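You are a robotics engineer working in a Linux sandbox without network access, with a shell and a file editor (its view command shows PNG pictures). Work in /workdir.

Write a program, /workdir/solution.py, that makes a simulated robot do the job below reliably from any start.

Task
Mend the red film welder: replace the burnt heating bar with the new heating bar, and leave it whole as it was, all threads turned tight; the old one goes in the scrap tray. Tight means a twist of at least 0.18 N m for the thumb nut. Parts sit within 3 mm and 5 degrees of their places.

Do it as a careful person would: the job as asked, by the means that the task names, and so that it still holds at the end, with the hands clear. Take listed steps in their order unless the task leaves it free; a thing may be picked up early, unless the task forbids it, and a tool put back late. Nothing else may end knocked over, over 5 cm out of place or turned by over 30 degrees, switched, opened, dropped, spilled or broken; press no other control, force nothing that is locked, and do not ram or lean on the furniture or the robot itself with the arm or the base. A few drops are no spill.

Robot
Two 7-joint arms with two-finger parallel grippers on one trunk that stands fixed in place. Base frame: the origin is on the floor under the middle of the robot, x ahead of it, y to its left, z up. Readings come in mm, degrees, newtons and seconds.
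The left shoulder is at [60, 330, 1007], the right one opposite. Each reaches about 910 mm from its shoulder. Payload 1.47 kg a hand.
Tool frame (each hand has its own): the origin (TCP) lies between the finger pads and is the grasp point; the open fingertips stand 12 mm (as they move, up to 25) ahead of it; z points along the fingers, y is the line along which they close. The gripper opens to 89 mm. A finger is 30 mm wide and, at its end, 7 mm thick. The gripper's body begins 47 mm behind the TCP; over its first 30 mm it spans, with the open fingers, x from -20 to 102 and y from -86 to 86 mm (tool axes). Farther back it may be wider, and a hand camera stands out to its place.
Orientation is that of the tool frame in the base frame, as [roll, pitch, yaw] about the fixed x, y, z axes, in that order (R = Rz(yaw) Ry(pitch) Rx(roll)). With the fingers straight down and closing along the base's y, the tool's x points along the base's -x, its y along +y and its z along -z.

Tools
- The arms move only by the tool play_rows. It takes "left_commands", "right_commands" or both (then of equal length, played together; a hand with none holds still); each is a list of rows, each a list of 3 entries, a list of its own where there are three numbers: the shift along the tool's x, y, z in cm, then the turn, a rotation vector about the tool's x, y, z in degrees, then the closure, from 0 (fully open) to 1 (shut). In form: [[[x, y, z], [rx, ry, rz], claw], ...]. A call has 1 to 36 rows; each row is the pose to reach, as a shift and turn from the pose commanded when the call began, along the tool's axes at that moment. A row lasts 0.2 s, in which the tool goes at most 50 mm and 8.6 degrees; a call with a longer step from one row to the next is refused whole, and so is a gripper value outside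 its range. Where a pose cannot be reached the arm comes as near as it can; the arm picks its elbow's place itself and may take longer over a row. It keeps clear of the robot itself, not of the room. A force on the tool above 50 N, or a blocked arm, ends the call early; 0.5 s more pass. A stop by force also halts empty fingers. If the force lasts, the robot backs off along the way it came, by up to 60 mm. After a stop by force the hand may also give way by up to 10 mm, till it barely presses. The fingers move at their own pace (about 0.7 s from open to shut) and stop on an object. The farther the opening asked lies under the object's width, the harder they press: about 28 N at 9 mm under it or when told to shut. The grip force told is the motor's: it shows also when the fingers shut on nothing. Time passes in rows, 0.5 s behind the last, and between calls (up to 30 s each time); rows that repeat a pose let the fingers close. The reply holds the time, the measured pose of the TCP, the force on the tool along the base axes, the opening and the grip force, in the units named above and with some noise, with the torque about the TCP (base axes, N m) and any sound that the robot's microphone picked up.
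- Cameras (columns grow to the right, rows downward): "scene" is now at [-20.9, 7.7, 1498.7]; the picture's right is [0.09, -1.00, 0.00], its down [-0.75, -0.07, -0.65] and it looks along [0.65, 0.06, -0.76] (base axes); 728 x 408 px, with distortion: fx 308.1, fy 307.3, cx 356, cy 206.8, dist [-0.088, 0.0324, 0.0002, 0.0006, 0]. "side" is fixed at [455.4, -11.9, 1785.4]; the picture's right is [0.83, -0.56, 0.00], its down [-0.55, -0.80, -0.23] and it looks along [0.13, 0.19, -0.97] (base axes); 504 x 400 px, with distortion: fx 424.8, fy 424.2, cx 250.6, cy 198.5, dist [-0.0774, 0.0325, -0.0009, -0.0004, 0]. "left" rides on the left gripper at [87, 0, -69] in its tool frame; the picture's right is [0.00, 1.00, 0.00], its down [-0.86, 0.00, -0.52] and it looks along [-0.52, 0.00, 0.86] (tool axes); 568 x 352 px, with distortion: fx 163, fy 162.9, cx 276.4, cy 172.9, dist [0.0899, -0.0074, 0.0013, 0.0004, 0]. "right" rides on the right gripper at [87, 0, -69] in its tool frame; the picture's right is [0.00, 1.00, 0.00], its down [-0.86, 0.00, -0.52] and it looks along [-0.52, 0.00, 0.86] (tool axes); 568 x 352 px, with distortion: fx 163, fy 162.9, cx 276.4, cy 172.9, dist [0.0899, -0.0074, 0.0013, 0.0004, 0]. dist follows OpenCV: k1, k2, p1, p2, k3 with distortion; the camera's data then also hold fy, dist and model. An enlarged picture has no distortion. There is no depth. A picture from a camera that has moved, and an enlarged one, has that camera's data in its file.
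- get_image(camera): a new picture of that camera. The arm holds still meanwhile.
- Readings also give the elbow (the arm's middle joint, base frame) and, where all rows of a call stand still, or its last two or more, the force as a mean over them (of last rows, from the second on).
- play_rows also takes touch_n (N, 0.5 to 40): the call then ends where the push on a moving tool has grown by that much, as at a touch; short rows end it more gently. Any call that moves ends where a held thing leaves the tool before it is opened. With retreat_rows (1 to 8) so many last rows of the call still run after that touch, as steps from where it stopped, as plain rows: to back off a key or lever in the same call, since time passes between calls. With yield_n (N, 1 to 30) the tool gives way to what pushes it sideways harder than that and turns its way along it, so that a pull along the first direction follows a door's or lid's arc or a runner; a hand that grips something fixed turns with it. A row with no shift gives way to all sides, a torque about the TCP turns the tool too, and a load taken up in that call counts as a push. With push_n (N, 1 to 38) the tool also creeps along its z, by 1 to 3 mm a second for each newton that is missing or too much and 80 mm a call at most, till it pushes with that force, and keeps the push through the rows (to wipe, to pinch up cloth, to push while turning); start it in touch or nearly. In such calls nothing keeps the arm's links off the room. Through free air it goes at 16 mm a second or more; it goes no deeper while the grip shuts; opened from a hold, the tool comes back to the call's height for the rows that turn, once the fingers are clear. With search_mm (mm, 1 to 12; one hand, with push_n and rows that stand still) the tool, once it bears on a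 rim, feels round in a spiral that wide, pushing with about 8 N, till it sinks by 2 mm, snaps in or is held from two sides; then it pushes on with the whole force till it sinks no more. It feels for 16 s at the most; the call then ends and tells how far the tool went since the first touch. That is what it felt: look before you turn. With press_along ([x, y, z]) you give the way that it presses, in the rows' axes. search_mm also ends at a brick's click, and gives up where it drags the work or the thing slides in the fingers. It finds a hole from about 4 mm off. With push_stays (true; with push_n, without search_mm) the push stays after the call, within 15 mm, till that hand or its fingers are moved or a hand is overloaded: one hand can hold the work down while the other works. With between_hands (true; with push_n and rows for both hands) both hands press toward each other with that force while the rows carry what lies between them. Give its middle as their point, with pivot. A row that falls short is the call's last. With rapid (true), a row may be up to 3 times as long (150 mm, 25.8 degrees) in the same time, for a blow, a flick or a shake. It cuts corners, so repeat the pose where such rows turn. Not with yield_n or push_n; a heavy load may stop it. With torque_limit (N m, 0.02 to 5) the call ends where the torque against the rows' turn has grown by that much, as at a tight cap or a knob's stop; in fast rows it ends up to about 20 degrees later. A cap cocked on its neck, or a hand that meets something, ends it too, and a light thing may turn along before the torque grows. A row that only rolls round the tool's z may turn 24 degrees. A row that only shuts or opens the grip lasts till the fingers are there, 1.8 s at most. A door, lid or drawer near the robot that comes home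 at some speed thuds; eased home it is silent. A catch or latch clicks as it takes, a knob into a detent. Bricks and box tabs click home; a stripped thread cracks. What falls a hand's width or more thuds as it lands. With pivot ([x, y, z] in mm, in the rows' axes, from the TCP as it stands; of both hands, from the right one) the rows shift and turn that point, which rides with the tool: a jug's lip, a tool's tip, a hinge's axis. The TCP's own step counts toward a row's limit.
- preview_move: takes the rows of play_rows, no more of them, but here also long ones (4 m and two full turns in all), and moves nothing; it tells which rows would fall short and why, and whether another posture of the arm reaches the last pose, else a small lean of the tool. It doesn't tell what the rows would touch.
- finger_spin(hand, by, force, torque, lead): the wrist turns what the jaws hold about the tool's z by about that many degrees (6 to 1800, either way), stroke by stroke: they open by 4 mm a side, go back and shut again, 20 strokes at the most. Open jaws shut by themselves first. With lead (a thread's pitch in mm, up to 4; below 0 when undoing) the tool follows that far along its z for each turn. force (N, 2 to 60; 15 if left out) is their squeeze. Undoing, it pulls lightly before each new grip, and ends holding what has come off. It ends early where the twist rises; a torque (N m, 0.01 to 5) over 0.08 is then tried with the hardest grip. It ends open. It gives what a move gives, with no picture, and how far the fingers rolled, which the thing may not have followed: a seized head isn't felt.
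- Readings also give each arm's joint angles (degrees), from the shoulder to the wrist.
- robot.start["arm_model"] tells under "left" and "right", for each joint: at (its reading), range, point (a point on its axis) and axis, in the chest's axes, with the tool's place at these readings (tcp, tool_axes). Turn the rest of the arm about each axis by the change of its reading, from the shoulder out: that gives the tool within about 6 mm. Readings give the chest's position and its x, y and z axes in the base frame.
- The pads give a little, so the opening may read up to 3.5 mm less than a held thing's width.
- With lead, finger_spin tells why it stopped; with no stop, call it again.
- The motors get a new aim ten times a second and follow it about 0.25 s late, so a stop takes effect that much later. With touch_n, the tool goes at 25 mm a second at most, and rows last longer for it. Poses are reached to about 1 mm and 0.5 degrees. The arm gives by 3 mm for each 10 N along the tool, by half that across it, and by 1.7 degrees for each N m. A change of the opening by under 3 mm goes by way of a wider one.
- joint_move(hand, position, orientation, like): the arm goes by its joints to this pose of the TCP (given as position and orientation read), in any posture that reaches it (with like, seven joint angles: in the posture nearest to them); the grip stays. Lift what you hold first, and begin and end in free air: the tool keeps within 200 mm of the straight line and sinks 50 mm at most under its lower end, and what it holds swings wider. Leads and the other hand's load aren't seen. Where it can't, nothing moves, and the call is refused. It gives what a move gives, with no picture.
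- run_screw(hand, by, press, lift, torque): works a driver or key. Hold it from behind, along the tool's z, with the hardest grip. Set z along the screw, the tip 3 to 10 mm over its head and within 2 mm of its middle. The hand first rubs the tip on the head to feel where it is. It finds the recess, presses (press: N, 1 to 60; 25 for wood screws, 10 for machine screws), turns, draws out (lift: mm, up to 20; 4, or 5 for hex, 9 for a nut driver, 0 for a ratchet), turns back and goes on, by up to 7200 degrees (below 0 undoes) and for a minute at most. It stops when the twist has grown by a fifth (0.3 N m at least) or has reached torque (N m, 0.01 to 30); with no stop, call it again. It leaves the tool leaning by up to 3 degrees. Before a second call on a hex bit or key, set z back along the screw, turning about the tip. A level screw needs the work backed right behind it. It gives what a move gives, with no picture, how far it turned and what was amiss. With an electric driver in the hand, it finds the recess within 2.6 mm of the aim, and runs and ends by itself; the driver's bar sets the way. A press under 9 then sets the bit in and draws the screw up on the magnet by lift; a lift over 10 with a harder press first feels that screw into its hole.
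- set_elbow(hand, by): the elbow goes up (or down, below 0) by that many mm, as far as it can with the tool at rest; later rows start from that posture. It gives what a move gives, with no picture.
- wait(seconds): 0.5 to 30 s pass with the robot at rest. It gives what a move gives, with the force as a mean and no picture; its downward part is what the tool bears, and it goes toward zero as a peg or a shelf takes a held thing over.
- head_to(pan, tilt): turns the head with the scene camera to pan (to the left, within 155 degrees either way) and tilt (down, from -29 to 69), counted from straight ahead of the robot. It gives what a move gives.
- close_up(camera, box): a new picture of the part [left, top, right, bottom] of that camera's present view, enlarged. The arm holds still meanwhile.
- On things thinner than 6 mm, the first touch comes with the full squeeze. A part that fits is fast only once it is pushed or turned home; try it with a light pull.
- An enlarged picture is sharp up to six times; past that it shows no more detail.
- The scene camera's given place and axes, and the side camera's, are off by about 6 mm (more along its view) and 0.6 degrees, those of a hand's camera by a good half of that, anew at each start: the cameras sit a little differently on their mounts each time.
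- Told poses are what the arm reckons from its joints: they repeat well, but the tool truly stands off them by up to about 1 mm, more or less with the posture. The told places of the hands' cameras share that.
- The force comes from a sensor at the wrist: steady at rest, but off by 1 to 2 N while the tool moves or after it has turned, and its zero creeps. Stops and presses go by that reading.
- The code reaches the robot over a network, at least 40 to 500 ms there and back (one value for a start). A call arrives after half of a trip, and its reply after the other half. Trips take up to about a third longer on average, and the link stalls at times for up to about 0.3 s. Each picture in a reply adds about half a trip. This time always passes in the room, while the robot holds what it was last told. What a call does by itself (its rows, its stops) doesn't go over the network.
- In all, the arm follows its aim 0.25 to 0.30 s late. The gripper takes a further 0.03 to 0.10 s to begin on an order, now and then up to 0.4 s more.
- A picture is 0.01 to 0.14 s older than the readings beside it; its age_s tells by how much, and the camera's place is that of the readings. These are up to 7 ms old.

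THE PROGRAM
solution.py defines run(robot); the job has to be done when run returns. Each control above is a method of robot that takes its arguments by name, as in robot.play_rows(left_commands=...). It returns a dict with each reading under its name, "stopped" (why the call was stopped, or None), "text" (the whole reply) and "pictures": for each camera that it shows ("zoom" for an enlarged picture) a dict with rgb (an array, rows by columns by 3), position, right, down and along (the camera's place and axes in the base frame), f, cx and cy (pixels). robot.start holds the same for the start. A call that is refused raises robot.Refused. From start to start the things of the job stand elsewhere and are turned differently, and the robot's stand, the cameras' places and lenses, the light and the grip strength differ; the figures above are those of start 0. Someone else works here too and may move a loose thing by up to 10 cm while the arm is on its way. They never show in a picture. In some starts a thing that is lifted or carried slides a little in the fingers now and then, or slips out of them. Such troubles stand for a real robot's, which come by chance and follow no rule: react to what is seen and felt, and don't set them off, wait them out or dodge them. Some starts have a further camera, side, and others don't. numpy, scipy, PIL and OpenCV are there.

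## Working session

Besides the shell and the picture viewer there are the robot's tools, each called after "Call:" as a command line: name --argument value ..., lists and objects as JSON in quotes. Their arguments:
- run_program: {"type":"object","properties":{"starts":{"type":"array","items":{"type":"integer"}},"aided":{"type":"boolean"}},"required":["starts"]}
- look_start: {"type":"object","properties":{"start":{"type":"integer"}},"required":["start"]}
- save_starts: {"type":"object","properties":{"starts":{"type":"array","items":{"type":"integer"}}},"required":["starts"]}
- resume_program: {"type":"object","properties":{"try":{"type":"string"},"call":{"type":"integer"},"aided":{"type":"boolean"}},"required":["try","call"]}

Start 0 reads:
t: 0.0
left_position: [492.2, 314.8, 1043.0]
left_orientation: [179.9, -0.1, 180.0]
left_contact_force: [0.0, 0.0, 0.0]
left_ft_torque: [0.0, 0.0, 0.0]
left_finger_gap: 88.8
left_grip_force: 0.0
left_joint angles: [73.1, -21.5, -60.8, 113.4, -19.1, 78.2, -161.9]
left_elbow: [79.9, 423.0, 1289.1]
right_position: [433.7, -161.7, 1031.1]
right_orientation: [180.0, 0.0, 179.9]
right_contact_force: [0.0, 0.0, 0.0]
right_ft_torque: [0.0, 0.0, 0.0]
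right_finger_gap: 88.8
right_grip_force: 0.1
right_joint angles: [82.9, -22.4, -50.1, 119.7, -17.5, 75.7, -140.5]
right_elbow: [89.9, -415.1, 1290.9]
chest position: [0.2, -0.1, 1007.0]
chest axes: [[1.0, -0.0004, 0.0], [0.0004, 1.0, 0.0], [0.0, 0.0, 1.0]]
head pan, tilt: [5.4, 49.2]
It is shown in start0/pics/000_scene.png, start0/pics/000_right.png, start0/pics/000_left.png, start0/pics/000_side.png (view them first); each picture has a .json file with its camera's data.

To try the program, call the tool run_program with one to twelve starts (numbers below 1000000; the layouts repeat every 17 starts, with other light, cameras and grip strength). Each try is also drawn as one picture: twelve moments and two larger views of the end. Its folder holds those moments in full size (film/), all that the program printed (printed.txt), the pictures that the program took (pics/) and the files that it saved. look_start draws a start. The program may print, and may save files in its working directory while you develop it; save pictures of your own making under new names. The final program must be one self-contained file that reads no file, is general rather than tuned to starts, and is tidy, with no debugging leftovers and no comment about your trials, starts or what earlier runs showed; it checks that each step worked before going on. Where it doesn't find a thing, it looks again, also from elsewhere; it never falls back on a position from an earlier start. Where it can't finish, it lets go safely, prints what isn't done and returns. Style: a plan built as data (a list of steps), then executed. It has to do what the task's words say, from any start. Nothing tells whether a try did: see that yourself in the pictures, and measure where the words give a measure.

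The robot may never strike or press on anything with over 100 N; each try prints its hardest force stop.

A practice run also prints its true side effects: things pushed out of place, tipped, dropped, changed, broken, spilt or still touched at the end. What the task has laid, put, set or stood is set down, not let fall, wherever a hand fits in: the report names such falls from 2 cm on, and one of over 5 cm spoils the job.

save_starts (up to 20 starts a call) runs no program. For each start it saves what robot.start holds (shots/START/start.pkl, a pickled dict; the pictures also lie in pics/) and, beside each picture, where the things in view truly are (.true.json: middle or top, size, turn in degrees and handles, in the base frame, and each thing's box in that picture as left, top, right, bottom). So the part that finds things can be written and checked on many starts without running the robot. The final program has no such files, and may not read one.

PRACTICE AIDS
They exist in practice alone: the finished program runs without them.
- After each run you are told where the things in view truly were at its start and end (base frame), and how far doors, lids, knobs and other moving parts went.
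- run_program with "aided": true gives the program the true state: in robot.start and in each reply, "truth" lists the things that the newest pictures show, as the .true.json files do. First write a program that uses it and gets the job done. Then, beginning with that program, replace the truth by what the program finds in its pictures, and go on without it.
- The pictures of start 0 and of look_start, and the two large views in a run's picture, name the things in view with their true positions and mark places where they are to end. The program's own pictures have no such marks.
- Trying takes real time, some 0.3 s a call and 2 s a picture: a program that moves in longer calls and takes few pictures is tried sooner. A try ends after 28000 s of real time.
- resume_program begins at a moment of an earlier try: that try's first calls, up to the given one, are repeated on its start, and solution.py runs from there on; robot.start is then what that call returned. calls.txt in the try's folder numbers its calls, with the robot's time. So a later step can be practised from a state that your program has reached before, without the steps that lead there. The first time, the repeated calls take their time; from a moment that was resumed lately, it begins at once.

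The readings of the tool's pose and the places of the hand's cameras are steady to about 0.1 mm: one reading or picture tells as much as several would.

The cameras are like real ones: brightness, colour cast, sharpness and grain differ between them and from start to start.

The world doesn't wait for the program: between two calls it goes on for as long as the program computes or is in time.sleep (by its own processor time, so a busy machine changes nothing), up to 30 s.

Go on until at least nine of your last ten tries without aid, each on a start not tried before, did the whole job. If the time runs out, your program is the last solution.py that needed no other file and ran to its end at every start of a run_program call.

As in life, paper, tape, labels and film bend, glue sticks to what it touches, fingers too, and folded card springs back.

```bash
cd /workdir; ls -laR . | head -60; for f in start0/pics/*.json; do echo $f; cat $f; echo; done; nproc; free -g; python3 -V
```

```text
.:
total 16
drwxr-xr-x  4 agent agent 4096 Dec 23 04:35 .
drwxr-xr-x 22 root  root  4096 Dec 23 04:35 ..
drwxr-xr-x  2 agent agent 4096 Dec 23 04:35 pics
drwxr-xr-x  3 agent agent 4096 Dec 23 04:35 start0

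./pics:
total 8
drwxr-xr-x 2 agent agent 4096 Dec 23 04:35 .
drwxr-xr-x 4 agent agent 4096 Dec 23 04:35 ..

./start0:
total 12
drwxr-xr-x 3 agent agent 4096 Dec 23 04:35 .
drwxr-xr-x 4 agent agent 4096 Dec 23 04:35 ..
drwxr-xr-x 2 agent agent 4096 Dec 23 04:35 pics

./start0/pics:
total 1300
drwxr-xr-x 2 agent agent   4096 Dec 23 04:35 .
drwxr-xr-x 3 agent agent   4096 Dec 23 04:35 ..
-rw-r--r-- 1 agent agent    270 Jan  1  1970 000_left.json
-rw-r--r-- 1 agent agent 312790 Jan  1  1970 000_left.png
-rw-r--r-- 1 agent agent    268 Jan  1  1970 000_right.json
-rw-r--r-- 1 agent agent 303996 Jan  1  1970 000_right.png
-rw-r--r-- 1 agent agent    269 Jan  1  1970 000_scene.json
-rw-r--r-- 1 agent agent 384649 Jan  1  1970 000_scene.png
-rw-r--r-- 1 agent agent    275 Jan  1  1970 000_side.json
-rw-r--r-- 1 agent agent 295902 Jan  1  1970 000_side.png
start0/pics/000_left.json
{"position": [405.9, 315.5, 1111.9], "right": [0.0001, 1.0, 0.0012], "down": [0.8579, -0.0007, 0.5139], "along": [0.5139, 0.001, -0.8579], "f": 163.0, "cx": 276.4, "cy": 172.9, "fy": 162.9, "dist": [0.0899, -0.0074, 0.0013, 0.0004, 0], "model": "radial", "age_s": 0.027}
start0/pics/000_right.json
{"position": [346.4, -160.6, 1100.4], "right": [0.0009, 1.0, 0.0005], "down": [0.8568, -0.0011, 0.5158], "along": [0.5158, 0.0, -0.8568], "f": 163.0, "cx": 276.4, "cy": 172.9, "fy": 162.9, "dist": [0.0899, -0.0074, 0.0013, 0.0004, 0], "model": "radial", "age_s": 0.04}
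start0/pics/000_scene.json
{"position": [-20.9, 7.7, 1498.7], "right": [0.0941, -0.9956, 0.0], "down": [-0.754, -0.0713, -0.653], "along": [0.6501, 0.0614, -0.7574], "f": 308.1, "cx": 356.0, "cy": 206.8, "fy": 307.3, "dist": [-0.088, 0.0324, 0.0002, 0.0006, 0], "model": "radial", "age_s": 0.041}
start0/pics/000_side.json
{"position": [455.4, -11.9, 1785.4], "right": [0.8268, -0.5625, 0.0], "down": [-0.5469, -0.804, -0.2335], "along": [0.1314, 0.1931, -0.9723], "f": 424.8, "cx": 250.6, "cy": 198.5, "fy": 424.2, "dist": [-0.0774, 0.0325, -0.0009, -0.0004, 0], "model": "radial", "age_s": 0.022}
2
               total        used        free      shared  buff/cache   available
Mem:               3           0           3           0           0           3
Swap:              0           0           0
Python 3.13.15
```

View /workdir/start0/pics/000_scene.png

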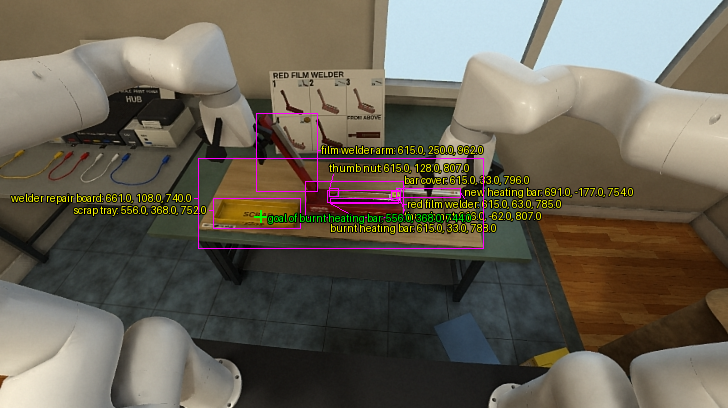

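View /workdir/start0/pics/000_right.png

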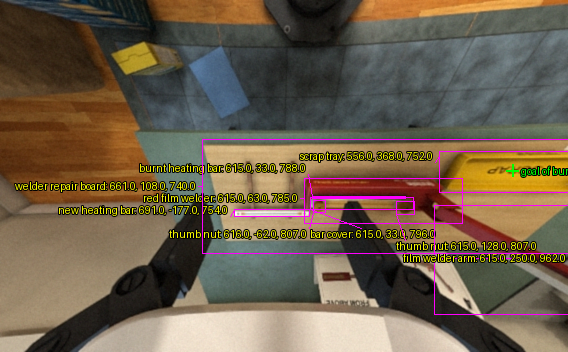

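View /workdir/start0/pics/000_left.png

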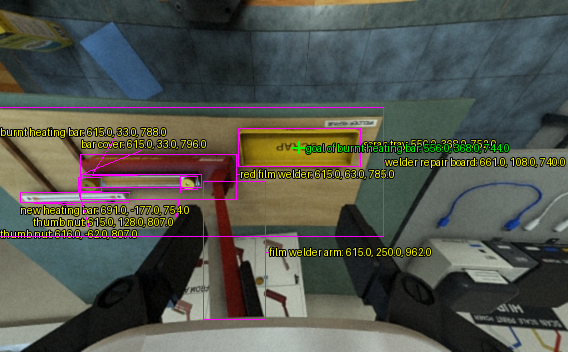

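View /workdir/start0/pics/000_side.png

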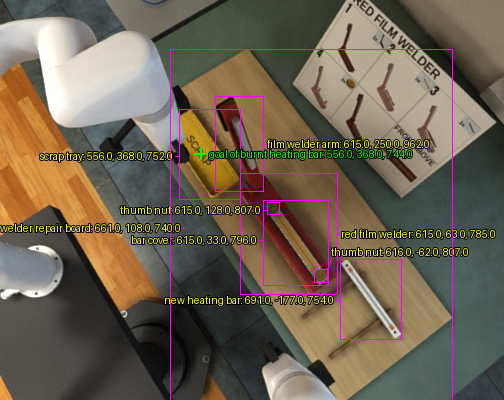

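Call:
save_starts --starts '[0,1,2,3,4,5,6,7,8,9,10,11,12,13,14,15,16]'

```text
shots/0: start.pkl, pics/000_scene.true.json, pics/000_right.true.json, pics/000_left.true.json, pics/000_side.true.json
shots/1: start.pkl, pics/000_scene.true.json, pics/000_right.true.json, pics/000_left.true.json, pics/000_side.true.json
shots/2: start.pkl, pics/000_scene.true.json, pics/000_right.true.json, pics/000_left.true.json, pics/000_side.true.json
shots/3: start.pkl, pics/000_scene.true.json, pics/000_right.true.json, pics/000_left.true.json, pics/000_side.true.json
shots/4: start.pkl, pics/000_scene.true.json, pics/000_right.true.json, pics/000_left.true.json, pics/000_side.true.json
shots/5: start.pkl, pics/000_scene.true.json, pics/000_right.true.json, pics/000_left.true.json, pics/000_side.true.json
shots/6: start.pkl, pics/000_scene.true.json, pics/000_right.true.json, pics/000_left.true.json, pics/000_side.true.json
shots/7: start.pkl, pics/000_scene.true.json, pics/000_right.true.json, pics/000_left.true.json, pics/000_side.true.json
shots/8: start.pkl, pics/000_scene.true.json, pics/000_right.true.json, pics/000_left.true.json, pics/000_side.true.json
shots/9: start.pkl, pics/000_scene.true.json, pics/000_right.true.json, pics/000_left.true.json, pics/000_side.true.json
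shots/10: start.pkl, pics/000_scene.true.json, pics/000_right.true.json, pics/000_left.true.json, pics/000_side.true.json
shots/11: start.pkl, pics/000_scene.true.json, pics/000_right.true.json, pics/000_left.true.json, pics/000_side.true.json
shots/12: start.pkl, pics/000_scene.true.json, pics/000_right.true.json, pics/000_left.true.json, pics/000_side.true.json
shots/13: start.pkl, pics/000_scene.true.json, pics/000_right.true.json, pics/000_left.true.json, pics/000_side.true.json
shots/14: start.pkl, pics/000_scene.true.json, pics/000_right.true.json, pics/000_left.true.json, pics/000_side.true.json
shots/15: start.pkl, pics/000_scene.true.json, pics/000_right.true.json, pics/000_left.true.json, pics/000_side.true.json
shots/16: start.pkl, pics/000_scene.true.json, pics/000_right.true.json, pics/000_left.true.json, pics/000_side.true.json
```

```bash
cd /workdir; ls shots/0 shots/0/pics; cat shots/0/pics/000_scene.true.json; echo; python3 -c "
import pickle
d=pickle.load(open('shots/0/start.pkl','rb'))
for k,v in d.items():
    if k=='pictures':
        for c,p in v.items(): print(c,{a:(b.shape if a=='rgb' else b) for a,b in p.items()})
    else: print(k,repr(v))
"
```

```text
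shots/0:
pics
start.pkl

shots/0/pics:
000_left.json
000_left.png
000_left.true.json
000_right.json
000_right.png
000_right.true.json
000_scene.json
000_scene.png
000_scene.true.json
000_side.json
000_side.png
000_side.true.json
{"time_s": 0.0, "things": [{"name": "red film welder", "centre": [615.0, 63.0, 785.0], "size": [300.0, 75.0, 91.0], "yaw": -90.0, "tilt": 0, "foot_top_z": [740.0, 831.0], "box": [305, 181, 403, 217]}, {"name": "new heating bar", "centre": [691.0, -177.0, 754.0], "size": [214.0, 18.0, 8.0], "yaw": -90.0, "tilt": 0, "foot_top_z": [750.0, 758.0], "box": [396, 188, 460, 197]}, {"name": "bar cover", "centre": [615.0, 33.0, 796.0], "size": [224.0, 26.0, 8.0], "yaw": -90.0, "tilt": 0, "foot_top_z": [792.0, 800.0], "box": [327, 190, 400, 202]}, {"name": "thumb nut", "centre": [615.0, 128.0, 807.0], "size": [28.0, 28.0, 14.0], "yaw": -90.0, "tilt": 0, "foot_top_z": [800.0, 814.0], "box": [329, 188, 338, 196]}, {"name": "thumb nut", "centre": [616.0, -62.0, 807.0], "size": [28.0, 28.0, 14.0], "yaw": -90.0, "tilt": 0, "foot_top_z": [800.0, 814.0], "box": [391, 191, 400, 200]}, {"name": "burnt heating bar", "centre": [615.0, 33.0, 788.0], "size": [214.0, 18.0, 8.0], "yaw": -90.0, "tilt": 0, "foot_top_z": [784.0, 792.0], "box": [330, 198, 398, 203]}, {"name": "scrap tray", "top": [556.0, 368.0, 744.0], "size": [254.0, 79.0], "yaw": -90.0}, {"name": "film welder arm", "centre": [615.0, 250.0, 962.0], "moves": "turns", "axis": [-1.0, 0.0, 0.0], "pivot": [615.0, 195.0, 825.0], "now": 112.0, "shut_open": [0.0, 112.0], "box": [256, 113, 317, 191]}, {"name": "scrap tray", "centre": [556.0, 368.0, 752.0], "size": [260.0, 85.0, 25.0], "yaw": -90.0, "tilt": 0, "foot_top_z": [740.0, 765.0], "box": [213, 198, 300, 228]}, {"name": "welder repair board", "centre": [661.0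, 108.0, 740.0], "size": [880.0, 340.0, 20.0], "yaw": -90.0, "tilt": 0, "foot_top_z": [730.0, 750.0], "box": [198, 158, 483, 248]}]}
stopped None
text 't: 0.0\nleft_position: [492.2, 314.8, 1043.0]\nleft_orientation: [179.9, -0.1, 180.0]\nleft_contact_force: [0.0, 0.0, 0.0]\nleft_ft_torque: [0.0, 0.0, 0.0]\nleft_finger_gap: 88.8\nleft_grip_force: 0.0\nleft_joint angles: [73.1, -21.5, -60.8, 113.4, -19.1, 78.2, -161.9]\nleft_elbow: [79.9, 423.0, 1289.1]\nright_position: [433.7, -161.7, 1031.1]\nright_orientation: [180.0, 0.0, 179.9]\nright_contact_force: [0.0, 0.0, 0.0]\nright_ft_torque: [0.0, 0.0, 0.0]\nright_finger_gap: 88.8\nright_grip_force: 0.1\nright_joint angles: [82.9, -22.4, -50.1, 119.7, -17.5, 75.7, -140.5]\nright_elbow: [89.9, -415.1, 1290.9]\nchest position: [0.2, -0.1, 1007.0]\nchest axes: [[1.0, -0.0004, 0.0], [0.0004, 1.0, 0.0], [0.0, 0.0, 1.0]]\nhead pan, tilt: [5.4, 49.2]'
t 0.0
left_position [492.2, 314.8, 1043.0]
left_orientation [179.9, -0.1, 180.0]
left_contact_force [0.0, 0.0, 0.0]
left_ft_torque [0.0, 0.0, 0.0]
left_finger_gap 88.8
left_grip_force 0.0
left_joint angles [73.1, -21.5, -60.8, 113.4, -19.1, 78.2, -161.9]
left_elbow [79.9, 423.0, 1289.1]
right_position [433.7, -161.7, 1031.1]
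right_orientation [180.0, 0.0, 179.9]
right_contact_force [0.0, 0.0, 0.0]
right_ft_torque [0.0, 0.0, 0.0]
right_finger_gap 88.8
right_grip_force 0.1
right_joint angles [82.9, -22.4, -50.1, 119.7, -17.5, 75.7, -140.5]
right_elbow [89.9, -415.1, 1290.9]
chest position [0.2, -0.1, 1007.0]
chest axes [[1.0, -0.0004, 0.0], [0.0004, 1.0, 0.0], [0.0, 0.0, 1.0]]
head pan, tilt [5.4, 49.2]
scene {'position': array([ -20.9,    7.7, 1498.7]), 'right': array([ 0.0941, -0.9956,  0.    ]), 'down': array([-0.754 , -0.0713, -0.653 ]), 'along': array([ 0.6501,  0.0614, -0.7574]), 'f': 308.1, 'cx': 356.0, 'cy': 206.8, 'fy': 307.3, 'dist': array([-0.088 ,  0.0324,  0.0002,  0.0006,  0.    ]), 'model': 'radial', 'age_s': 0.041, 'rgb': (408, 728, 3)}
right {'position': array([ 346.4, -160.6, 1100.4]), 'right': array([9.e-04, 1.e+00, 5.e-04]), 'down': array([ 0.8568, -0.0011,  0.5158]), 'along': array([ 0.5158,  0.    , -0.8568]), 'f': 163.0, 'cx': 276.4, 'cy': 172.9, 'fy': 162.9, 'dist': array([ 0.0899, -0.0074,  0.0013,  0.0004,  0.    ]), 'model': 'radial', 'age_s': 0.04, 'rgb': (352, 568, 3)}
left {'position': array([ 405.9,  315.5, 1111.9]), 'right': array([1.0e-04, 1.0e+00, 1.2e-03]), 'down': array([ 8.579e-01, -7.000e-04,  5.139e-01]), 'along': array([ 0.5139,  0.001 , -0.8579]), 'f': 163.0, 'cx': 276.4, 'cy': 172.9, 'fy': 162.9, 'dist': array([ 0.0899, -0.0074,  0.0013,  0.0004,  0.    ]), 'model': 'radial', 'age_s': 0.027, 'rgb': (352, 568, 3)}
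side {'position': array([ 455.4,  -11.9, 1785.4]), 'right': array([ 0.8268, -0.5625,  0.    ]), 'down': array([-0.5469, -0.804 , -0.2335]), 'along': array([ 0.1314,  0.1931, -0.9723]), 'f': 424.8, 'cx': 250.6, 'cy': 198.5, 'fy': 424.2, 'dist': array([-0.0774,  0.0325, -0.0009, -0.0004,  0.    ]), 'model': 'radial', 'age_s': 0.022, 'rgb': (400, 504, 3)}
arm_model {'left': {'at': [73.08, -21.48, -60.82, 113.44, -19.1, 78.21, -161.86], 'range': [[-175.0, 175.0], [-116.0, 118.0], [-175.0, 175.0], [-3.0, 181.0], [-175.0, 175.0], [-95.0, 178.0], [-175.0, 175.0]], 'point': [[60.0, 330.0, 0.0], [60.0, 330.0, 0.0], [28.8, 432.6, 272.7], [79.6, 423.2, 282.0], [420.3, 338.3, 283.0], [420.3, 338.3, 283.0], [492.4, 314.8, 185.9]], 'axis': [[0.0, 0.0, -1.0], [0.9567, 0.2911, 0.0], [0.1066, -0.3503, -0.9306], [0.2299, 0.9192, -0.3197], [-0.9299, 0.3043, 0.2064], [0.3111, 0.9504, 0.0006], [0.0019, -0.0012, 1.0]], 'slides': [False, False, False, False, False, False, False], 'tcp': [492.1, 315.0, 36.1], 'tool_axes': [[-1.0, -0.0002, 0.0019], [-0.0002, 1.0, 0.0012], [-0.0019, 0.0012, -1.0]]}, 'right': {'at': [82.87, -22.38, -50.08, 119.75, -17.52, 75.7, -140.48], 'range': [[-175.0, 175.0], [-116.0, 118.0], [-175.0, 175.0], [-3.0, 181.0], [-175.0, 175.0], [-95.0, 178.0], [-175.0, 175.0]], 'point': [[60.0, -330.0, 0.0], [60.0, -330.0, 0.0], [46.2, -440.7, 270.9], [90.0, -414.8, 283.8], [375.1, -210.2, 270.9], [375.1, -210.2, 270.9], [433.8, -161.8, 173.9]], 'axis': [[0.0, 0.0, 1.0], [-0.9923, 0.1241, 0.0], [-0.0472, -0.3778, 0.9247], [-0.5488, 0.7833, 0.292], [0.7481, 0.6161, -0.2467], [-0.6357, 0.772, 0.0003], [0.0001, 0.0005, -1.0]], 'slides': [False, False, False, False, False, False, False], 'tcp': [433.8, -161.8, 24.1], 'tool_axes': [[-1.0, 0.0009, -0.0001], [0.0009, 1.0, 0.0005], [0.0001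, 0.0005, -1.0]]}}
```

```bash
cd /workdir; cat > tab.py <<'E'
import json,pickle,glob
for s in range(17):
    d=pickle.load(open(f'shots/{s}/start.pkl','rb'))
    print('==',s,list(d['pictures']),d['left_position'],d['left_orientation'],d['right_position'],d['right_orientation'],d['head pan, tilt'],d['chest position'],d['pictures']['scene']['rgb'].shape,d['pictures']['left']['rgb'].shape,d['pictures']['left']['f'])
    seen={}
    for f in glob.glob(f'shots/{s}/pics/*.true.json'):
        for t in json.load(open(f))['things']:
            t.pop('box',None); seen[json.dumps(t)]=t
    for t in sorted(seen.values(),key=lambda t:t['name']):
        if 'top' in t: continue
        print('  ',t['name'],t.get('centre'),t.get('size',''),t.get('yaw',''),t.get('pivot',''),t.get('now',''))
E
python3 tab.py
```

```text
== 0 ['scene', 'right', 'left', 'side'] [492.2, 314.8, 1043.0] [179.9, -0.1, 180.0] [433.7, -161.7, 1031.1] [180.0, 0.0, 179.9] [5.4, 49.2] [0.2, -0.1, 1007.0] (408, 728, 3) (352, 568, 3) 163.0
   bar cover [615.0, 33.0, 796.0] [224.0, 26.0, 8.0] -90.0  
   burnt heating bar [615.0, 33.0, 788.0] [214.0, 18.0, 8.0] -90.0  
   film welder arm [615.0, 250.0, 962.0]   [615.0, 195.0, 825.0] 112.0
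   new heating bar [691.0, -177.0, 754.0] [214.0, 18.0, 8.0] -90.0  
   red film welder [615.0, 63.0, 785.0] [300.0, 75.0, 91.0] -90.0  
   scrap tray [556.0, 368.0, 752.0] [260.0, 85.0, 25.0] -90.0  
   thumb nut [615.0, 128.0, 807.0] [28.0, 28.0, 14.0] -90.0  
   thumb nut [616.0, -62.0, 807.0] [28.0, 28.0, 14.0] -90.0  
   welder repair board [661.0, 108.0, 740.0] [880.0, 340.0, 20.0] -90.0  
== 1 ['scene', 'right', 'left', 'side'] [433.0, 162.8, 1026.9] [-179.9, 0.1, 180.0] [428.1, -175.3, 1062.5] [-179.9, 0.1, 179.9] [8.5, 49.4] [0.1, -0.1, 1007.0] (408, 728, 3) (352, 568, 3) 163.0
   bar cover [619.0, -35.0, 796.0] [224.0, 26.0, 8.0] -97.0  
   burnt heating bar [619.0, -35.0, 788.0] [214.0, 18.0, 8.0] -97.0  
   film welder arm [646.0, 181.0, 962.0]   [639.0, 126.0, 825.0] 112.0
   new heating bar [714.0, -244.0, 754.0] [214.0, 18.0, 8.0] -88.0  
   red film welder [623.0, -5.0, 785.0] [300.0, 75.0, 91.0] -97.0  
   scrap tray [559.0, 296.0, 752.0] [260.0, 85.0, 25.0] -88.0  
   thumb nut [631.0, 59.0, 807.0] [28.0, 28.0, 14.0] -97.0  
   thumb nut [607.0, -129.0, 807.0] [28.0, 28.0, 14.0] -97.0  
   welder repair board [673.0, 40.0, 740.0] [880.0, 340.0, 20.0] -88.0  
== 2 ['scene', 'right', 'left', 'side'] [288.4, 659.2, 1037.7] [-180.0, 0.1, -180.0] [382.5, -82.2, 1087.3] [180.0, -0.1, 179.9] [13.1, 45.6] [-0.1, 0.3, 1007.2] (408, 728, 3) (352, 568, 3) 163.0
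   bar cover [748.0, 142.0, 796.0] [224.0, 26.0, 8.0] -76.0  
   burnt heating bar [748.0, 142.0, 788.0] [214.0, 18.0, 8.0] -76.0  
   new heating bar [705.0, -103.0, 754.0] [214.0, 18.0, 8.0] -92.0  
   red film welder [741.0, 171.0, 785.0] [300.0, 75.0, 91.0] -76.0  
   thumb nut [726.0, 235.0, 807.0] [28.0, 28.0, 14.0] -76.0  
   thumb nut [770.0, 50.0, 807.0] [28.0, 28.0, 14.0] -76.0  
== 3 ['scene', 'right', 'left', 'side'] [383.0, 259.9, 1081.2] [-180.0, 0.0, -180.0] [389.1, -41.4, 1059.0] [-179.9, 0.0, 180.0] [6.9, 46.4] [0.2, -0.0, 1006.9] (408, 728, 3) (352, 568, 3) 163.0
   bar cover [727.0, 156.0, 796.0] [224.0, 26.0, 8.0] -79.0  
   burnt heating bar [727.0, 156.0, 788.0] [214.0, 18.0, 8.0] -79.0  
   film welder arm [687.0, 371.0, 962.0]   [697.0, 316.0, 825.0] 112.0
   new heating bar [722.0, -192.0, 754.0] [214.0, 18.0, 8.0] -89.0  
   red film welder [721.0, 186.0, 785.0] [300.0, 75.0, 91.0] -79.0  
   scrap tray [574.0, 349.0, 752.0] [260.0, 85.0, 25.0] -89.0  
   thumb nut [710.0, 250.0, 807.0] [28.0, 28.0, 14.0] -79.0  
   thumb nut [744.0, 63.0, 807.0] [28.0, 28.0, 14.0] -79.0  
== 4 ['scene', 'right', 'left', 'side'] [442.6, 135.0, 1024.1] [-180.0, 0.0, 180.0] [369.8, -278.3, 1088.5] [-180.0, 0.0, 180.0] [0.1, 45.7] [-0.1, 0.0, 1007.0] (408, 728, 3) (352, 568, 3) 163.0
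   bar cover [709.0, -153.0, 796.0] [224.0, 26.0, 8.0] -76.0  
   burnt heating bar [709.0, -153.0, 788.0] [214.0, 18.0, 8.0] -76.0  
   film welder arm [655.0, 58.0, 962.0]   [669.0, 4.0, 825.0] 112.0
   new heating bar [812.0, -356.0, 754.0] [214.0, 18.0, 8.0] -89.0  
   red film welder [701.0, -124.0, 785.0] [300.0, 75.0, 91.0] -76.0  
   scrap tray [666.0, 186.0, 752.0] [260.0, 85.0, 25.0] -89.0  
   thumb nut [685.0, -61.0, 807.0] [28.0, 28.0, 14.0] -76.0  
   thumb nut [732.0, -245.0, 807.0] [28.0, 28.0, 14.0] -76.0  
== 5 ['scene', 'right', 'left', 'side'] [576.7, 318.3, 1007.4] [-180.0, 0.0, -180.0] [383.2, -80.5, 1057.1] [-180.0, 0.0, 179.9] [7.8, 45.7] [-0.1, -0.1, 1007.1] (408, 728, 3) (352, 568, 3) 163.0
   bar cover [710.0, 111.0, 796.0] [224.0, 26.0, 8.0] -109.0  
   burnt heating bar [710.0, 111.0, 788.0] [214.0, 18.0, 8.0] -109.0  
   film welder arm [782.0, 317.0, 962.0]   [764.0, 264.0, 825.0] 112.0
   new heating bar [709.0, -202.0, 754.0] [214.0, 18.0, 8.0] -91.0  
   red film welder [720.0, 140.0, 785.0] [300.0, 75.0, 91.0] -109.0  
   scrap tray [587.0, 346.0, 752.0] [260.0, 85.0, 25.0] -91.0  
   thumb nut [741.0, 201.0, 807.0] [28.0, 28.0, 14.0] -109.0  
   thumb nut [679.0, 22.0, 807.0] [28.0, 28.0, 14.0] -109.0  
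   welder repair board [686.0, 83.0, 740.0] [880.0, 340.0, 20.0] -91.0  
== 6 ['scene', 'right', 'left', 'side'] [388.8, 250.8, 1055.4] [179.9, 0.1, 180.0] [458.6, -62.3, 1022.0] [-180.0, 0.0, 180.0] [11.5, 45.2] [-0.1, 0.1, 1006.9] (408, 728, 3) (352, 568, 3) 163.0
   bar cover [713.0, 205.0, 796.0] [224.0, 26.0, 8.0] -102.0  
   burnt heating bar [713.0, 205.0, 788.0] [214.0, 18.0, 8.0] -102.0  
   film welder arm [760.0, 417.0, 962.0]   [748.0, 363.0, 825.0] 112.0
   new heating bar [727.0, -174.0, 754.0] [214.0, 18.0, 8.0] -91.0  
   red film welder [720.0, 234.0, 785.0] [300.0, 75.0, 91.0] -102.0  
   scrap tray [598.0, 372.0, 752.0] [260.0, 85.0, 25.0] -91.0  
   thumb nut [734.0, 298.0, 807.0] [28.0, 28.0, 14.0] -102.0  
   thumb nut [693.0, 112.0, 807.0] [28.0, 28.0, 14.0] -102.0  
   welder repair board [700.0, 111.0, 740.0] [880.0, 340.0, 20.0] -91.0  
== 7 ['scene', 'right', 'left', 'side'] [440.4, 250.7, 1003.0] [180.0, 0.0, 180.0] [385.6, -562.9, 1073.4] [-180.0, 0.0, 180.0] [19.9, 41.8] [-0.1, -0.0, 1006.8] (408, 728, 3) (352, 568, 3) 163.0
   bar cover [720.0, 96.0, 796.0] [224.0, 26.0, 8.0] -89.0  
   burnt heating bar [720.0, 96.0, 788.0] [214.0, 18.0, 8.0] -89.0  
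   film welder arm [717.0, 314.0, 962.0]   [718.0, 258.0, 825.0] 112.0
   new heating bar [724.0, -229.0, 754.0] [214.0, 18.0, 8.0] -90.0  
   red film welder [720.0, 126.0, 785.0] [300.0, 75.0, 91.0] -89.0  
   scrap tray [585.0, 315.0, 752.0] [260.0, 85.0, 25.0] -90.0  
   thumb nut [719.0, 191.0, 807.0] [28.0, 28.0, 14.0] -89.0  
   thumb nut [722.0, 1.0, 807.0] [28.0, 28.0, 14.0] -89.0  
   welder repair board [692.0, 55.0, 740.0] [880.0, 340.0, 20.0] -90.0  
== 8 ['scene', 'right', 'left', 'side'] [401.1, 230.9, 1068.9] [-180.0, 0.1, -180.0] [451.8, -99.1, 1050.6] [180.0, 0.0, 180.0] [13.2, 45.8] [-0.2, 0.1, 1007.0] (408, 728, 3) (352, 568, 3) 163.0
   bar cover [718.0, 152.0, 796.0] [224.0, 26.0, 8.0] -94.0  
   burnt heating bar [718.0, 152.0, 788.0] [214.0, 18.0, 8.0] -94.0  
   film welder arm [735.0, 369.0, 962.0]   [731.0, 313.0, 825.0] 112.0
   new heating bar [719.0, -177.0, 754.0] [214.0, 18.0, 8.0] -88.0  
   red film welder [721.0, 182.0, 785.0] [300.0, 75.0, 91.0] -94.0  
   scrap tray [567.0, 363.0, 752.0] [260.0, 85.0, 25.0] -88.0  
   thumb nut [726.0, 247.0, 807.0] [28.0, 28.0, 14.0] -94.0  
   thumb nut [711.0, 57.0, 807.0] [28.0, 28.0, 14.0] -94.0  
   welder repair board [680.0, 107.0, 740.0] [880.0, 340.0, 20.0] -88.0  
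== 9 ['scene', 'right', 'left', 'side'] [461.0, -44.6, 975.3] [180.0, 0.0, -179.9] [373.7, -545.9, 1105.7] [-180.0, 0.0, -180.0] [-58.5, 49.4] [-0.0, -0.1, 1007.0] (408, 728, 3) (352, 568, 3) 163.0
   bar cover [445.0, -381.0, 796.0] [224.0, 26.0, 8.0] -136.0  
   burnt heating bar [445.0, -381.0, 788.0] [214.0, 18.0, 8.0] -136.0  
   film welder arm [603.0, -230.0, 962.0]   [563.0, -269.0, 825.0] 112.0
   new heating bar [409.0, -613.0, 754.0] [214.0, 18.0, 8.0] -133.0  
   red film welder [467.0, -360.0, 785.0] [300.0, 75.0, 91.0] -136.0  
   thumb nut [514.0, -315.0, 807.0] [28.0, 28.0, 14.0] -136.0  
   thumb nut [377.0, -446.0, 807.0] [28.0, 28.0, 14.0] -136.0  
   welder repair board [579.0, -383.0, 740.0] [880.0, 340.0, 20.0] -133.0  
== 10 ['scene', 'right', 'left', 'side'] [389.7, 250.0, 1084.5] [180.0, 0.1, 179.9] [367.8, -134.5, 1102.5] [-180.0, 0.0, 180.0] [0.1, 37.8] [-0.1, -0.1, 1007.0] (408, 728, 3) (352, 568, 3) 163.0
   bar cover [732.0, 101.0, 796.0] [224.0, 26.0, 8.0] -72.0  
   burnt heating bar [732.0, 101.0, 788.0] [214.0, 18.0, 8.0] -72.0  
   film welder arm [666.0, 308.0, 962.0]   [683.0, 255.0, 825.0] 112.0
   new heating bar [691.0, -252.0, 754.0] [214.0, 18.0, 8.0] -92.0  
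   red film welder [723.0, 130.0, 785.0] [300.0, 75.0, 91.0] -72.0  
   scrap tray [573.0, 297.0, 752.0] [260.0, 85.0, 25.0] -92.0  
   thumb nut [703.0, 191.0, 807.0] [28.0, 28.0, 14.0] -72.0  
   thumb nut [761.0, 10.0, 807.0] [28.0, 28.0, 14.0] -72.0  
== 11 ['scene', 'right', 'left', 'side'] [344.6, 185.8, 1105.8] [-180.0, 0.0, 179.9] [383.7, -78.5, 1092.1] [-179.9, 0.0, 180.0] [-0.2, 48.0] [-0.1, 0.2, 1007.0] (408, 728, 3) (352, 568, 3) 163.0
   bar cover [733.0, 122.0, 796.0] [224.0, 26.0, 8.0] -93.0  
   burnt heating bar [733.0, 122.0, 788.0] [214.0, 18.0, 8.0] -93.0  
   new heating bar [731.0, -149.0, 754.0] [214.0, 18.0, 8.0] -89.0  
   red film welder [735.0, 152.0, 785.0] [300.0, 75.0, 91.0] -93.0  
   thumb nut [738.0, 217.0, 807.0] [28.0, 28.0, 14.0] -93.0  
   thumb nut [729.0, 27.0, 807.0] [28.0, 28.0, 14.0] -93.0  
== 12 ['scene', 'right', 'left', 'side'] [404.2, 225.5, 1073.4] [-180.0, 0.0, 179.9] [433.8, -161.8, 1001.8] [-180.0, 0.0, 179.9] [6.7, 46.4] [0.2, -0.0, 1007.0] (408, 728, 3) (352, 568, 3) 163.0
   bar cover [682.0, 37.0, 796.0] [224.0, 26.0, 8.0] -87.0  
   burnt heating bar [682.0, 37.0, 788.0] [214.0, 18.0, 8.0] -87.0  
   film welder arm [670.0, 255.0, 962.0]   [673.0, 199.0, 825.0] 112.0
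   new heating bar [701.0, -273.0, 754.0] [214.0, 18.0, 8.0] -92.0  
   red film welder [681.0, 67.0, 785.0] [300.0, 75.0, 91.0] -87.0  
   scrap tray [582.0, 275.0, 752.0] [260.0, 85.0, 25.0] -92.0  
   thumb nut [677.0, 132.0, 807.0] [28.0, 28.0, 14.0] -87.0  
   thumb nut [688.0, -57.0, 807.0] [28.0, 28.0, 14.0] -87.0  
   welder repair board [679.0, 12.0, 740.0] [880.0, 340.0, 20.0] -92.0  
== 13 ['scene', 'right', 'left', 'side'] [391.4, 247.6, 1048.2] [180.0, 0.1, 180.0] [453.1, -93.3, 1000.4] [180.0, 0.0, -180.0] [14.4, 45.1] [-0.0, 0.0, 1006.9] (408, 728, 3) (352, 568, 3) 163.0
   bar cover [733.0, 185.0, 796.0] [224.0, 26.0, 8.0] -96.0  
   burnt heating bar [733.0, 185.0, 788.0] [214.0, 18.0, 8.0] -96.0  
   film welder arm [757.0, 402.0, 962.0]   [751.0, 346.0, 825.0] 112.0
   new heating bar [723.0, -97.0, 754.0] [214.0, 18.0, 8.0] -90.0  
   red film welder [736.0, 215.0, 785.0] [300.0, 75.0, 91.0] -96.0  
   scrap tray [587.0, 447.0, 752.0] [260.0, 85.0, 25.0] -90.0  
   thumb nut [744.0, 280.0, 807.0] [28.0, 28.0, 14.0] -96.0  
   thumb nut [723.0, 91.0, 807.0] [28.0, 28.0, 14.0] -96.0  
   welder repair board [693.0, 188.0, 740.0] [880.0, 340.0, 20.0] -90.0  
== 14 ['scene', 'right', 'left', 'side'] [433.6, 161.5, 1007.6] [180.0, 0.0, 180.0] [475.1, -337.5, 1036.7] [-180.0, 0.0, 180.0] [1.8, 48.8] [-0.0, -0.0, 1007.0] (408, 728, 3) (352, 568, 3) 163.0
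   bar cover [603.0, -105.0, 796.0] [224.0, 26.0, 8.0] -97.0  
   burnt heating bar [603.0, -105.0, 788.0] [214.0, 18.0, 8.0] -97.0  
   film welder arm [629.0, 111.0, 962.0]   [622.0, 56.0, 825.0] 112.0
   new heating bar [721.0, -317.0, 754.0] [214.0, 18.0, 8.0] -89.0  
   red film welder [606.0, -75.0, 785.0] [300.0, 75.0, 91.0] -97.0  
   scrap tray [579.0, 226.0, 752.0] [260.0, 85.0, 25.0] -89.0  
   thumb nut [614.0, -11.0, 807.0] [28.0, 28.0, 14.0] -97.0  
   thumb nut [591.0, -200.0, 807.0] [28.0, 28.0, 14.0] -97.0  
   welder repair board [687.0, -32.0, 740.0] [880.0, 340.0, 20.0] -89.0  
== 15 ['scene', 'right', 'left', 'side'] [487.3, 348.8, 1039.2] [-180.0, 0.0, -180.0] [380.2, -94.9, 1097.4] [-180.0, 0.0, 179.9] [11.7, 46.2] [0.2, -0.0, 1006.9] (408, 728, 3) (352, 568, 3) 163.0
   bar cover [712.0, 128.0, 796.0] [224.0, 26.0, 8.0] -87.0  
   burnt heating bar [712.0, 128.0, 788.0] [214.0, 18.0, 8.0] -87.0  
   film welder arm [700.0, 345.0, 962.0]   [703.0, 290.0, 825.0] 112.0
   new heating bar [710.0, -133.0, 754.0] [214.0, 18.0, 8.0] -88.0  
   red film welder [710.0, 158.0, 785.0] [300.0, 75.0, 91.0] -87.0  
   scrap tray [554.0, 406.0, 752.0] [260.0, 85.0, 25.0] -88.0  
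   thumb nut [707.0, 223.0, 807.0] [28.0, 28.0, 14.0] -87.0  
   thumb nut [717.0, 33.0, 807.0] [28.0, 28.0, 14.0] -87.0  
   welder repair board [669.0, 150.0, 740.0] [880.0, 340.0, 20.0] -88.0  
== 16 ['scene', 'right', 'left', 'side'] [407.9, 272.8, 1050.5] [179.9, -0.1, 180.0] [376.8, -105.1, 1081.2] [-180.0, 0.0, -179.9] [9.6, 47.8] [-0.2, -0.1, 1007.2] (408, 728, 3) (352, 568, 3) 163.0
   bar cover [725.0, 127.0, 796.0] [224.0, 26.0, 8.0] -86.0  
   burnt heating bar [725.0, 127.0, 788.0] [214.0, 18.0, 8.0] -86.0  
   film welder arm [710.0, 344.0, 962.0]   [714.0, 288.0, 825.0] 112.0
   new heating bar [723.0, -255.0, 754.0] [214.0, 18.0, 8.0] -90.0  
   red film welder [723.0, 157.0, 785.0] [300.0, 75.0, 91.0] -86.0  
   scrap tray [593.0, 291.0, 752.0] [260.0, 85.0, 25.0] -90.0  
   thumb nut [719.0, 221.0, 807.0] [28.0, 28.0, 14.0] -86.0  
   thumb nut [732.0, 32.0, 807.0] [28.0, 28.0, 14.0] -86.0  
```

```bash
cd /workdir; mkdir -p v; python3 -c "
from PIL import Image
import pickle
ims=[Image.fromarray(pickle.load(open(f'shots/{s}/start.pkl','rb'))['pictures']['scene']['rgb']) for s in range(17)]
for k in range(3):
    W=Image.new('RGB',(1600,1380))
    for i,im in enumerate(ims[k*6:k*6+6]): W.paste(im,((i%2)*800,(i//2)*460))
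    W.save(f'v/sc{k}.png')
"
```

```text
(no output)
```

View /workdir/v/sc0.png

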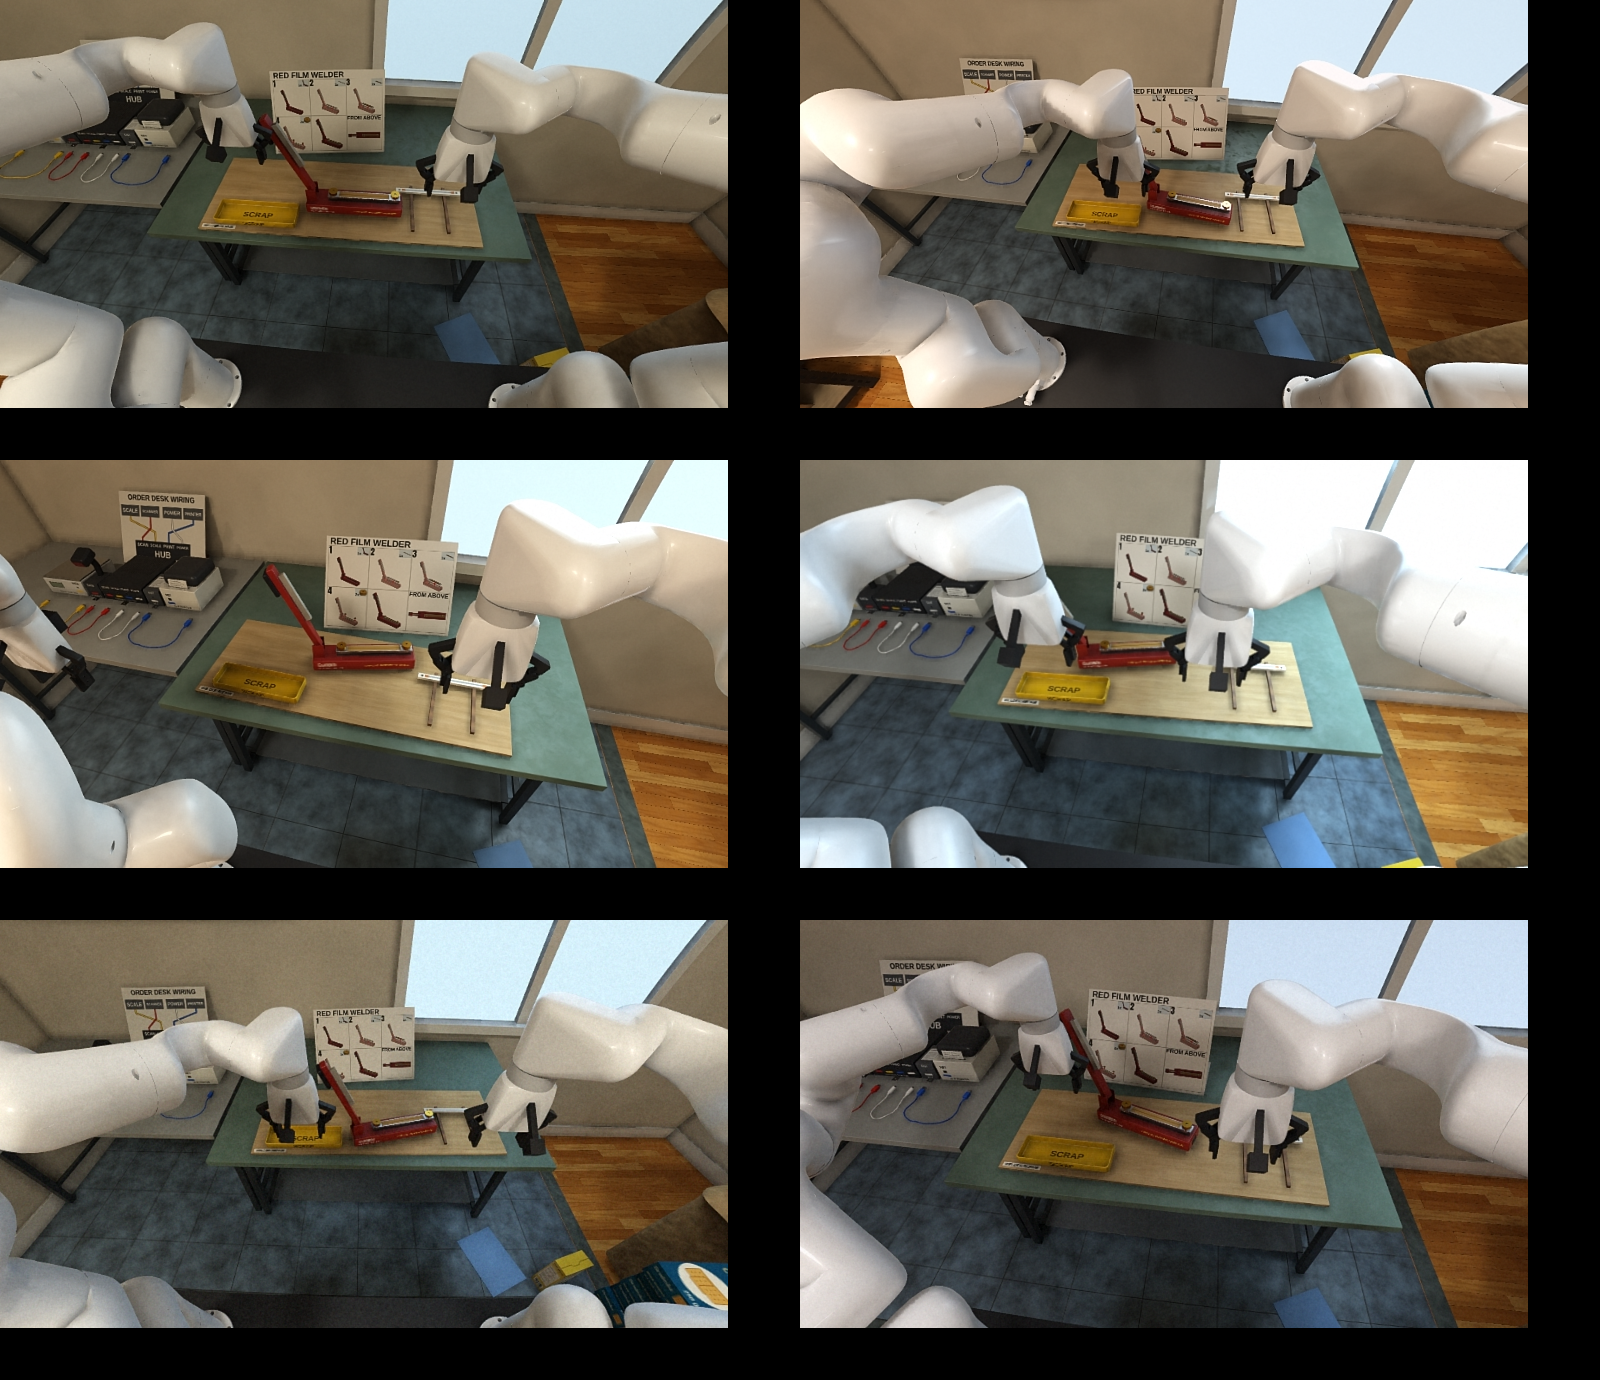

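```bash
cd /workdir; cat > solution.py <<'E'
def run(robot):
    r=robot.close_up(camera='scene',box=[318,70,464,180]); print(r['text']); print({k:(v if k!='rgb' else v.shape) for k,v in r['pictures']['zoom'].items()})
    r=robot.close_up(camera='scene',box=[300,160,430,225])
    r=robot.close_up(camera='scene',box=[400,190,530,290])
    r=robot.close_up(camera='scene',box=[190,190,320,260])
    r=robot.close_up(camera='scene',box=[325,80,395,130])
    r=robot.close_up(camera='scene',box=[390,80,460,135])
    r=robot.close_up(camera='scene',box=[325,120,395,175])
    print(r.keys())
    print(robot.start.get('truth'))
    print([m for m in dir(robot) if not m.startswith('_')])
E
```

```text
(no output)
```

Call:
run_program --starts '[2]' --aided true

```text
start 2: the program ran to its end; ended at 4 s after 7 calls; force stops 0; side effects: none; picture: runs/002_start2/film.png
truly, at the start (base frame, mm): red film welder middle [741.0, 171.0, 785.0], turned -76.0 degrees; new heating bar middle [705.0, -103.0, 754.0], turned -92.0 degrees; bar cover middle [748.0, 142.0, 796.0], turned -76.0 degrees; thumb nut middle [726.0, 235.0, 807.0], turned -76.0 degrees; thumb nut middle [770.0, 50.0, 807.0], turned -76.0 degrees; burnt heating bar middle [748.0, 142.0, 788.0], turned -76.0 degrees; scrap tray top [586.0, 445.0, 744.0], turned -92.0 degrees
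truly, at the end (base frame, mm): red film welder middle [741.0, 171.0, 785.0], turned -76.0 degrees; new heating bar middle [705.0, -103.0, 754.0], turned -92.0 degrees; bar cover middle [748.0, 142.0, 796.0], turned -76.0 degrees; thumb nut middle [726.0, 235.0, 807.0], turned -76.0 degrees; thumb nut middle [770.0, 50.0, 807.0], turned -76.0 degrees; burnt heating bar middle [748.0, 142.0, 788.0], turned -76.0 degrees; scrap tray top [586.0, 445.0, 744.0], turned -92.0 degrees
3.62 times; it has an f, cx and cy of its own
{'position': array([ -19.4,   19.2, 1504. ]), 'right': array([ 0.2265, -0.974 ,  0.    ]), 'down': array([-0.6965, -0.1619, -0.6991]), 'along': array([ 0.6809,  0.1583, -0.715 ]), 'f': 1285.2, 'cx': 234.4, 'cy': 506.0, 'age_s': 0.133, 'rgb': (409, 728, 3)}
dict_keys(['stopped', 'text', '7.34 times; it has an f, cx and cy of its own', 'truth', 'pictures'])
[{'name': 'red film welder', 'centre': [741.0, 171.0, 785.0], 'size': [300.0, 75.0, 91.0], 'yaw': -76.0, 'tilt': 0, 'foot_top_z': [740.0, 831.0]}, {'name': 'new heating bar', 'centre': [705.0, -103.0, 754.0], 'size': [214.0, 18.0, 8.0], 'yaw': -92.0, 'tilt': 0, 'foot_top_z': [750.0, 758.0]}, {'name': 'bar cover', 'centre': [748.0, 142.0, 796.0], 'size': [224.0, 26.0, 8.0], 'yaw': -76.0, 'tilt': 0, 'foot_top_z': [792.0, 800.0]}, {'name': 'thumb nut', 'centre': [726.0, 235.0, 807.0], 'size': [28.0, 28.0, 14.0], 'yaw': -76.0, 'tilt': 0, 'foot_top_z': [800.0, 814.0]}, {'name': 'thumb nut', 'centre': [770.0, 50.0, 807.0], 'size': [28.0, 28.0, 14.0], 'yaw': -76.0, 'tilt': 0, 'foot_top_z': [800.0, 814.0]}, {'name': 'burnt heating bar', 'centre': [748.0, 142.0, 788.0], 'size': [214.0, 18.0, 8.0], 'yaw': -76.0, 'tilt': 0, 'foot_top_z': [784.0, 792.0]}, {'name': 'scrap tray', 'top': [586.0, 445.0, 744.0], 'size':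 [254.0, 79.0], 'yaw': -92.0}]
['Refused', 'start']
```

```bash
cd /workdir; ls -R runs/002_start2; cat runs/002_start2/calls.txt; python3 -c "
from PIL import Image
import glob
fs=sorted(glob.glob('runs/002_start2/pics/*zoom*.png'))
W=Image.new('RGB',(1460,1640))
for i,f in enumerate(fs): W.paste(Image.open(f),((i%2)*730,(i//2)*410))
W.save('v/a.png')
"
```

```text
runs/002_start2:
calls.txt
film
film.png
pics
printed.txt
solution.py

runs/002_start2/film:
00_0s.png
01_0s.png
02_0s.png
03_0s.png
04_0s.png
05_0s.png
06_4s.png
07_4s.png
08_4s.png
09_4s.png
10_4s.png
11_4s.png

runs/002_start2/pics:
000_left.json
000_left.png
000_right.json
000_right.png
000_scene.json
000_scene.png
000_side.json
000_side.png
001_zoom.json
001_zoom.png
002_zoom.json
002_zoom.png
003_zoom.json
003_zoom.png
004_zoom.json
004_zoom.png
005_zoom.json
005_zoom.png
006_zoom.json
006_zoom.png
007_zoom.json
007_zoom.png
1 0.2 s close_up
2 0.8 s close_up
3 1.3 s close_up
4 1.9 s close_up
5 2.4 s close_up
6 2.9 s close_up
7 3.5 s close_up
```

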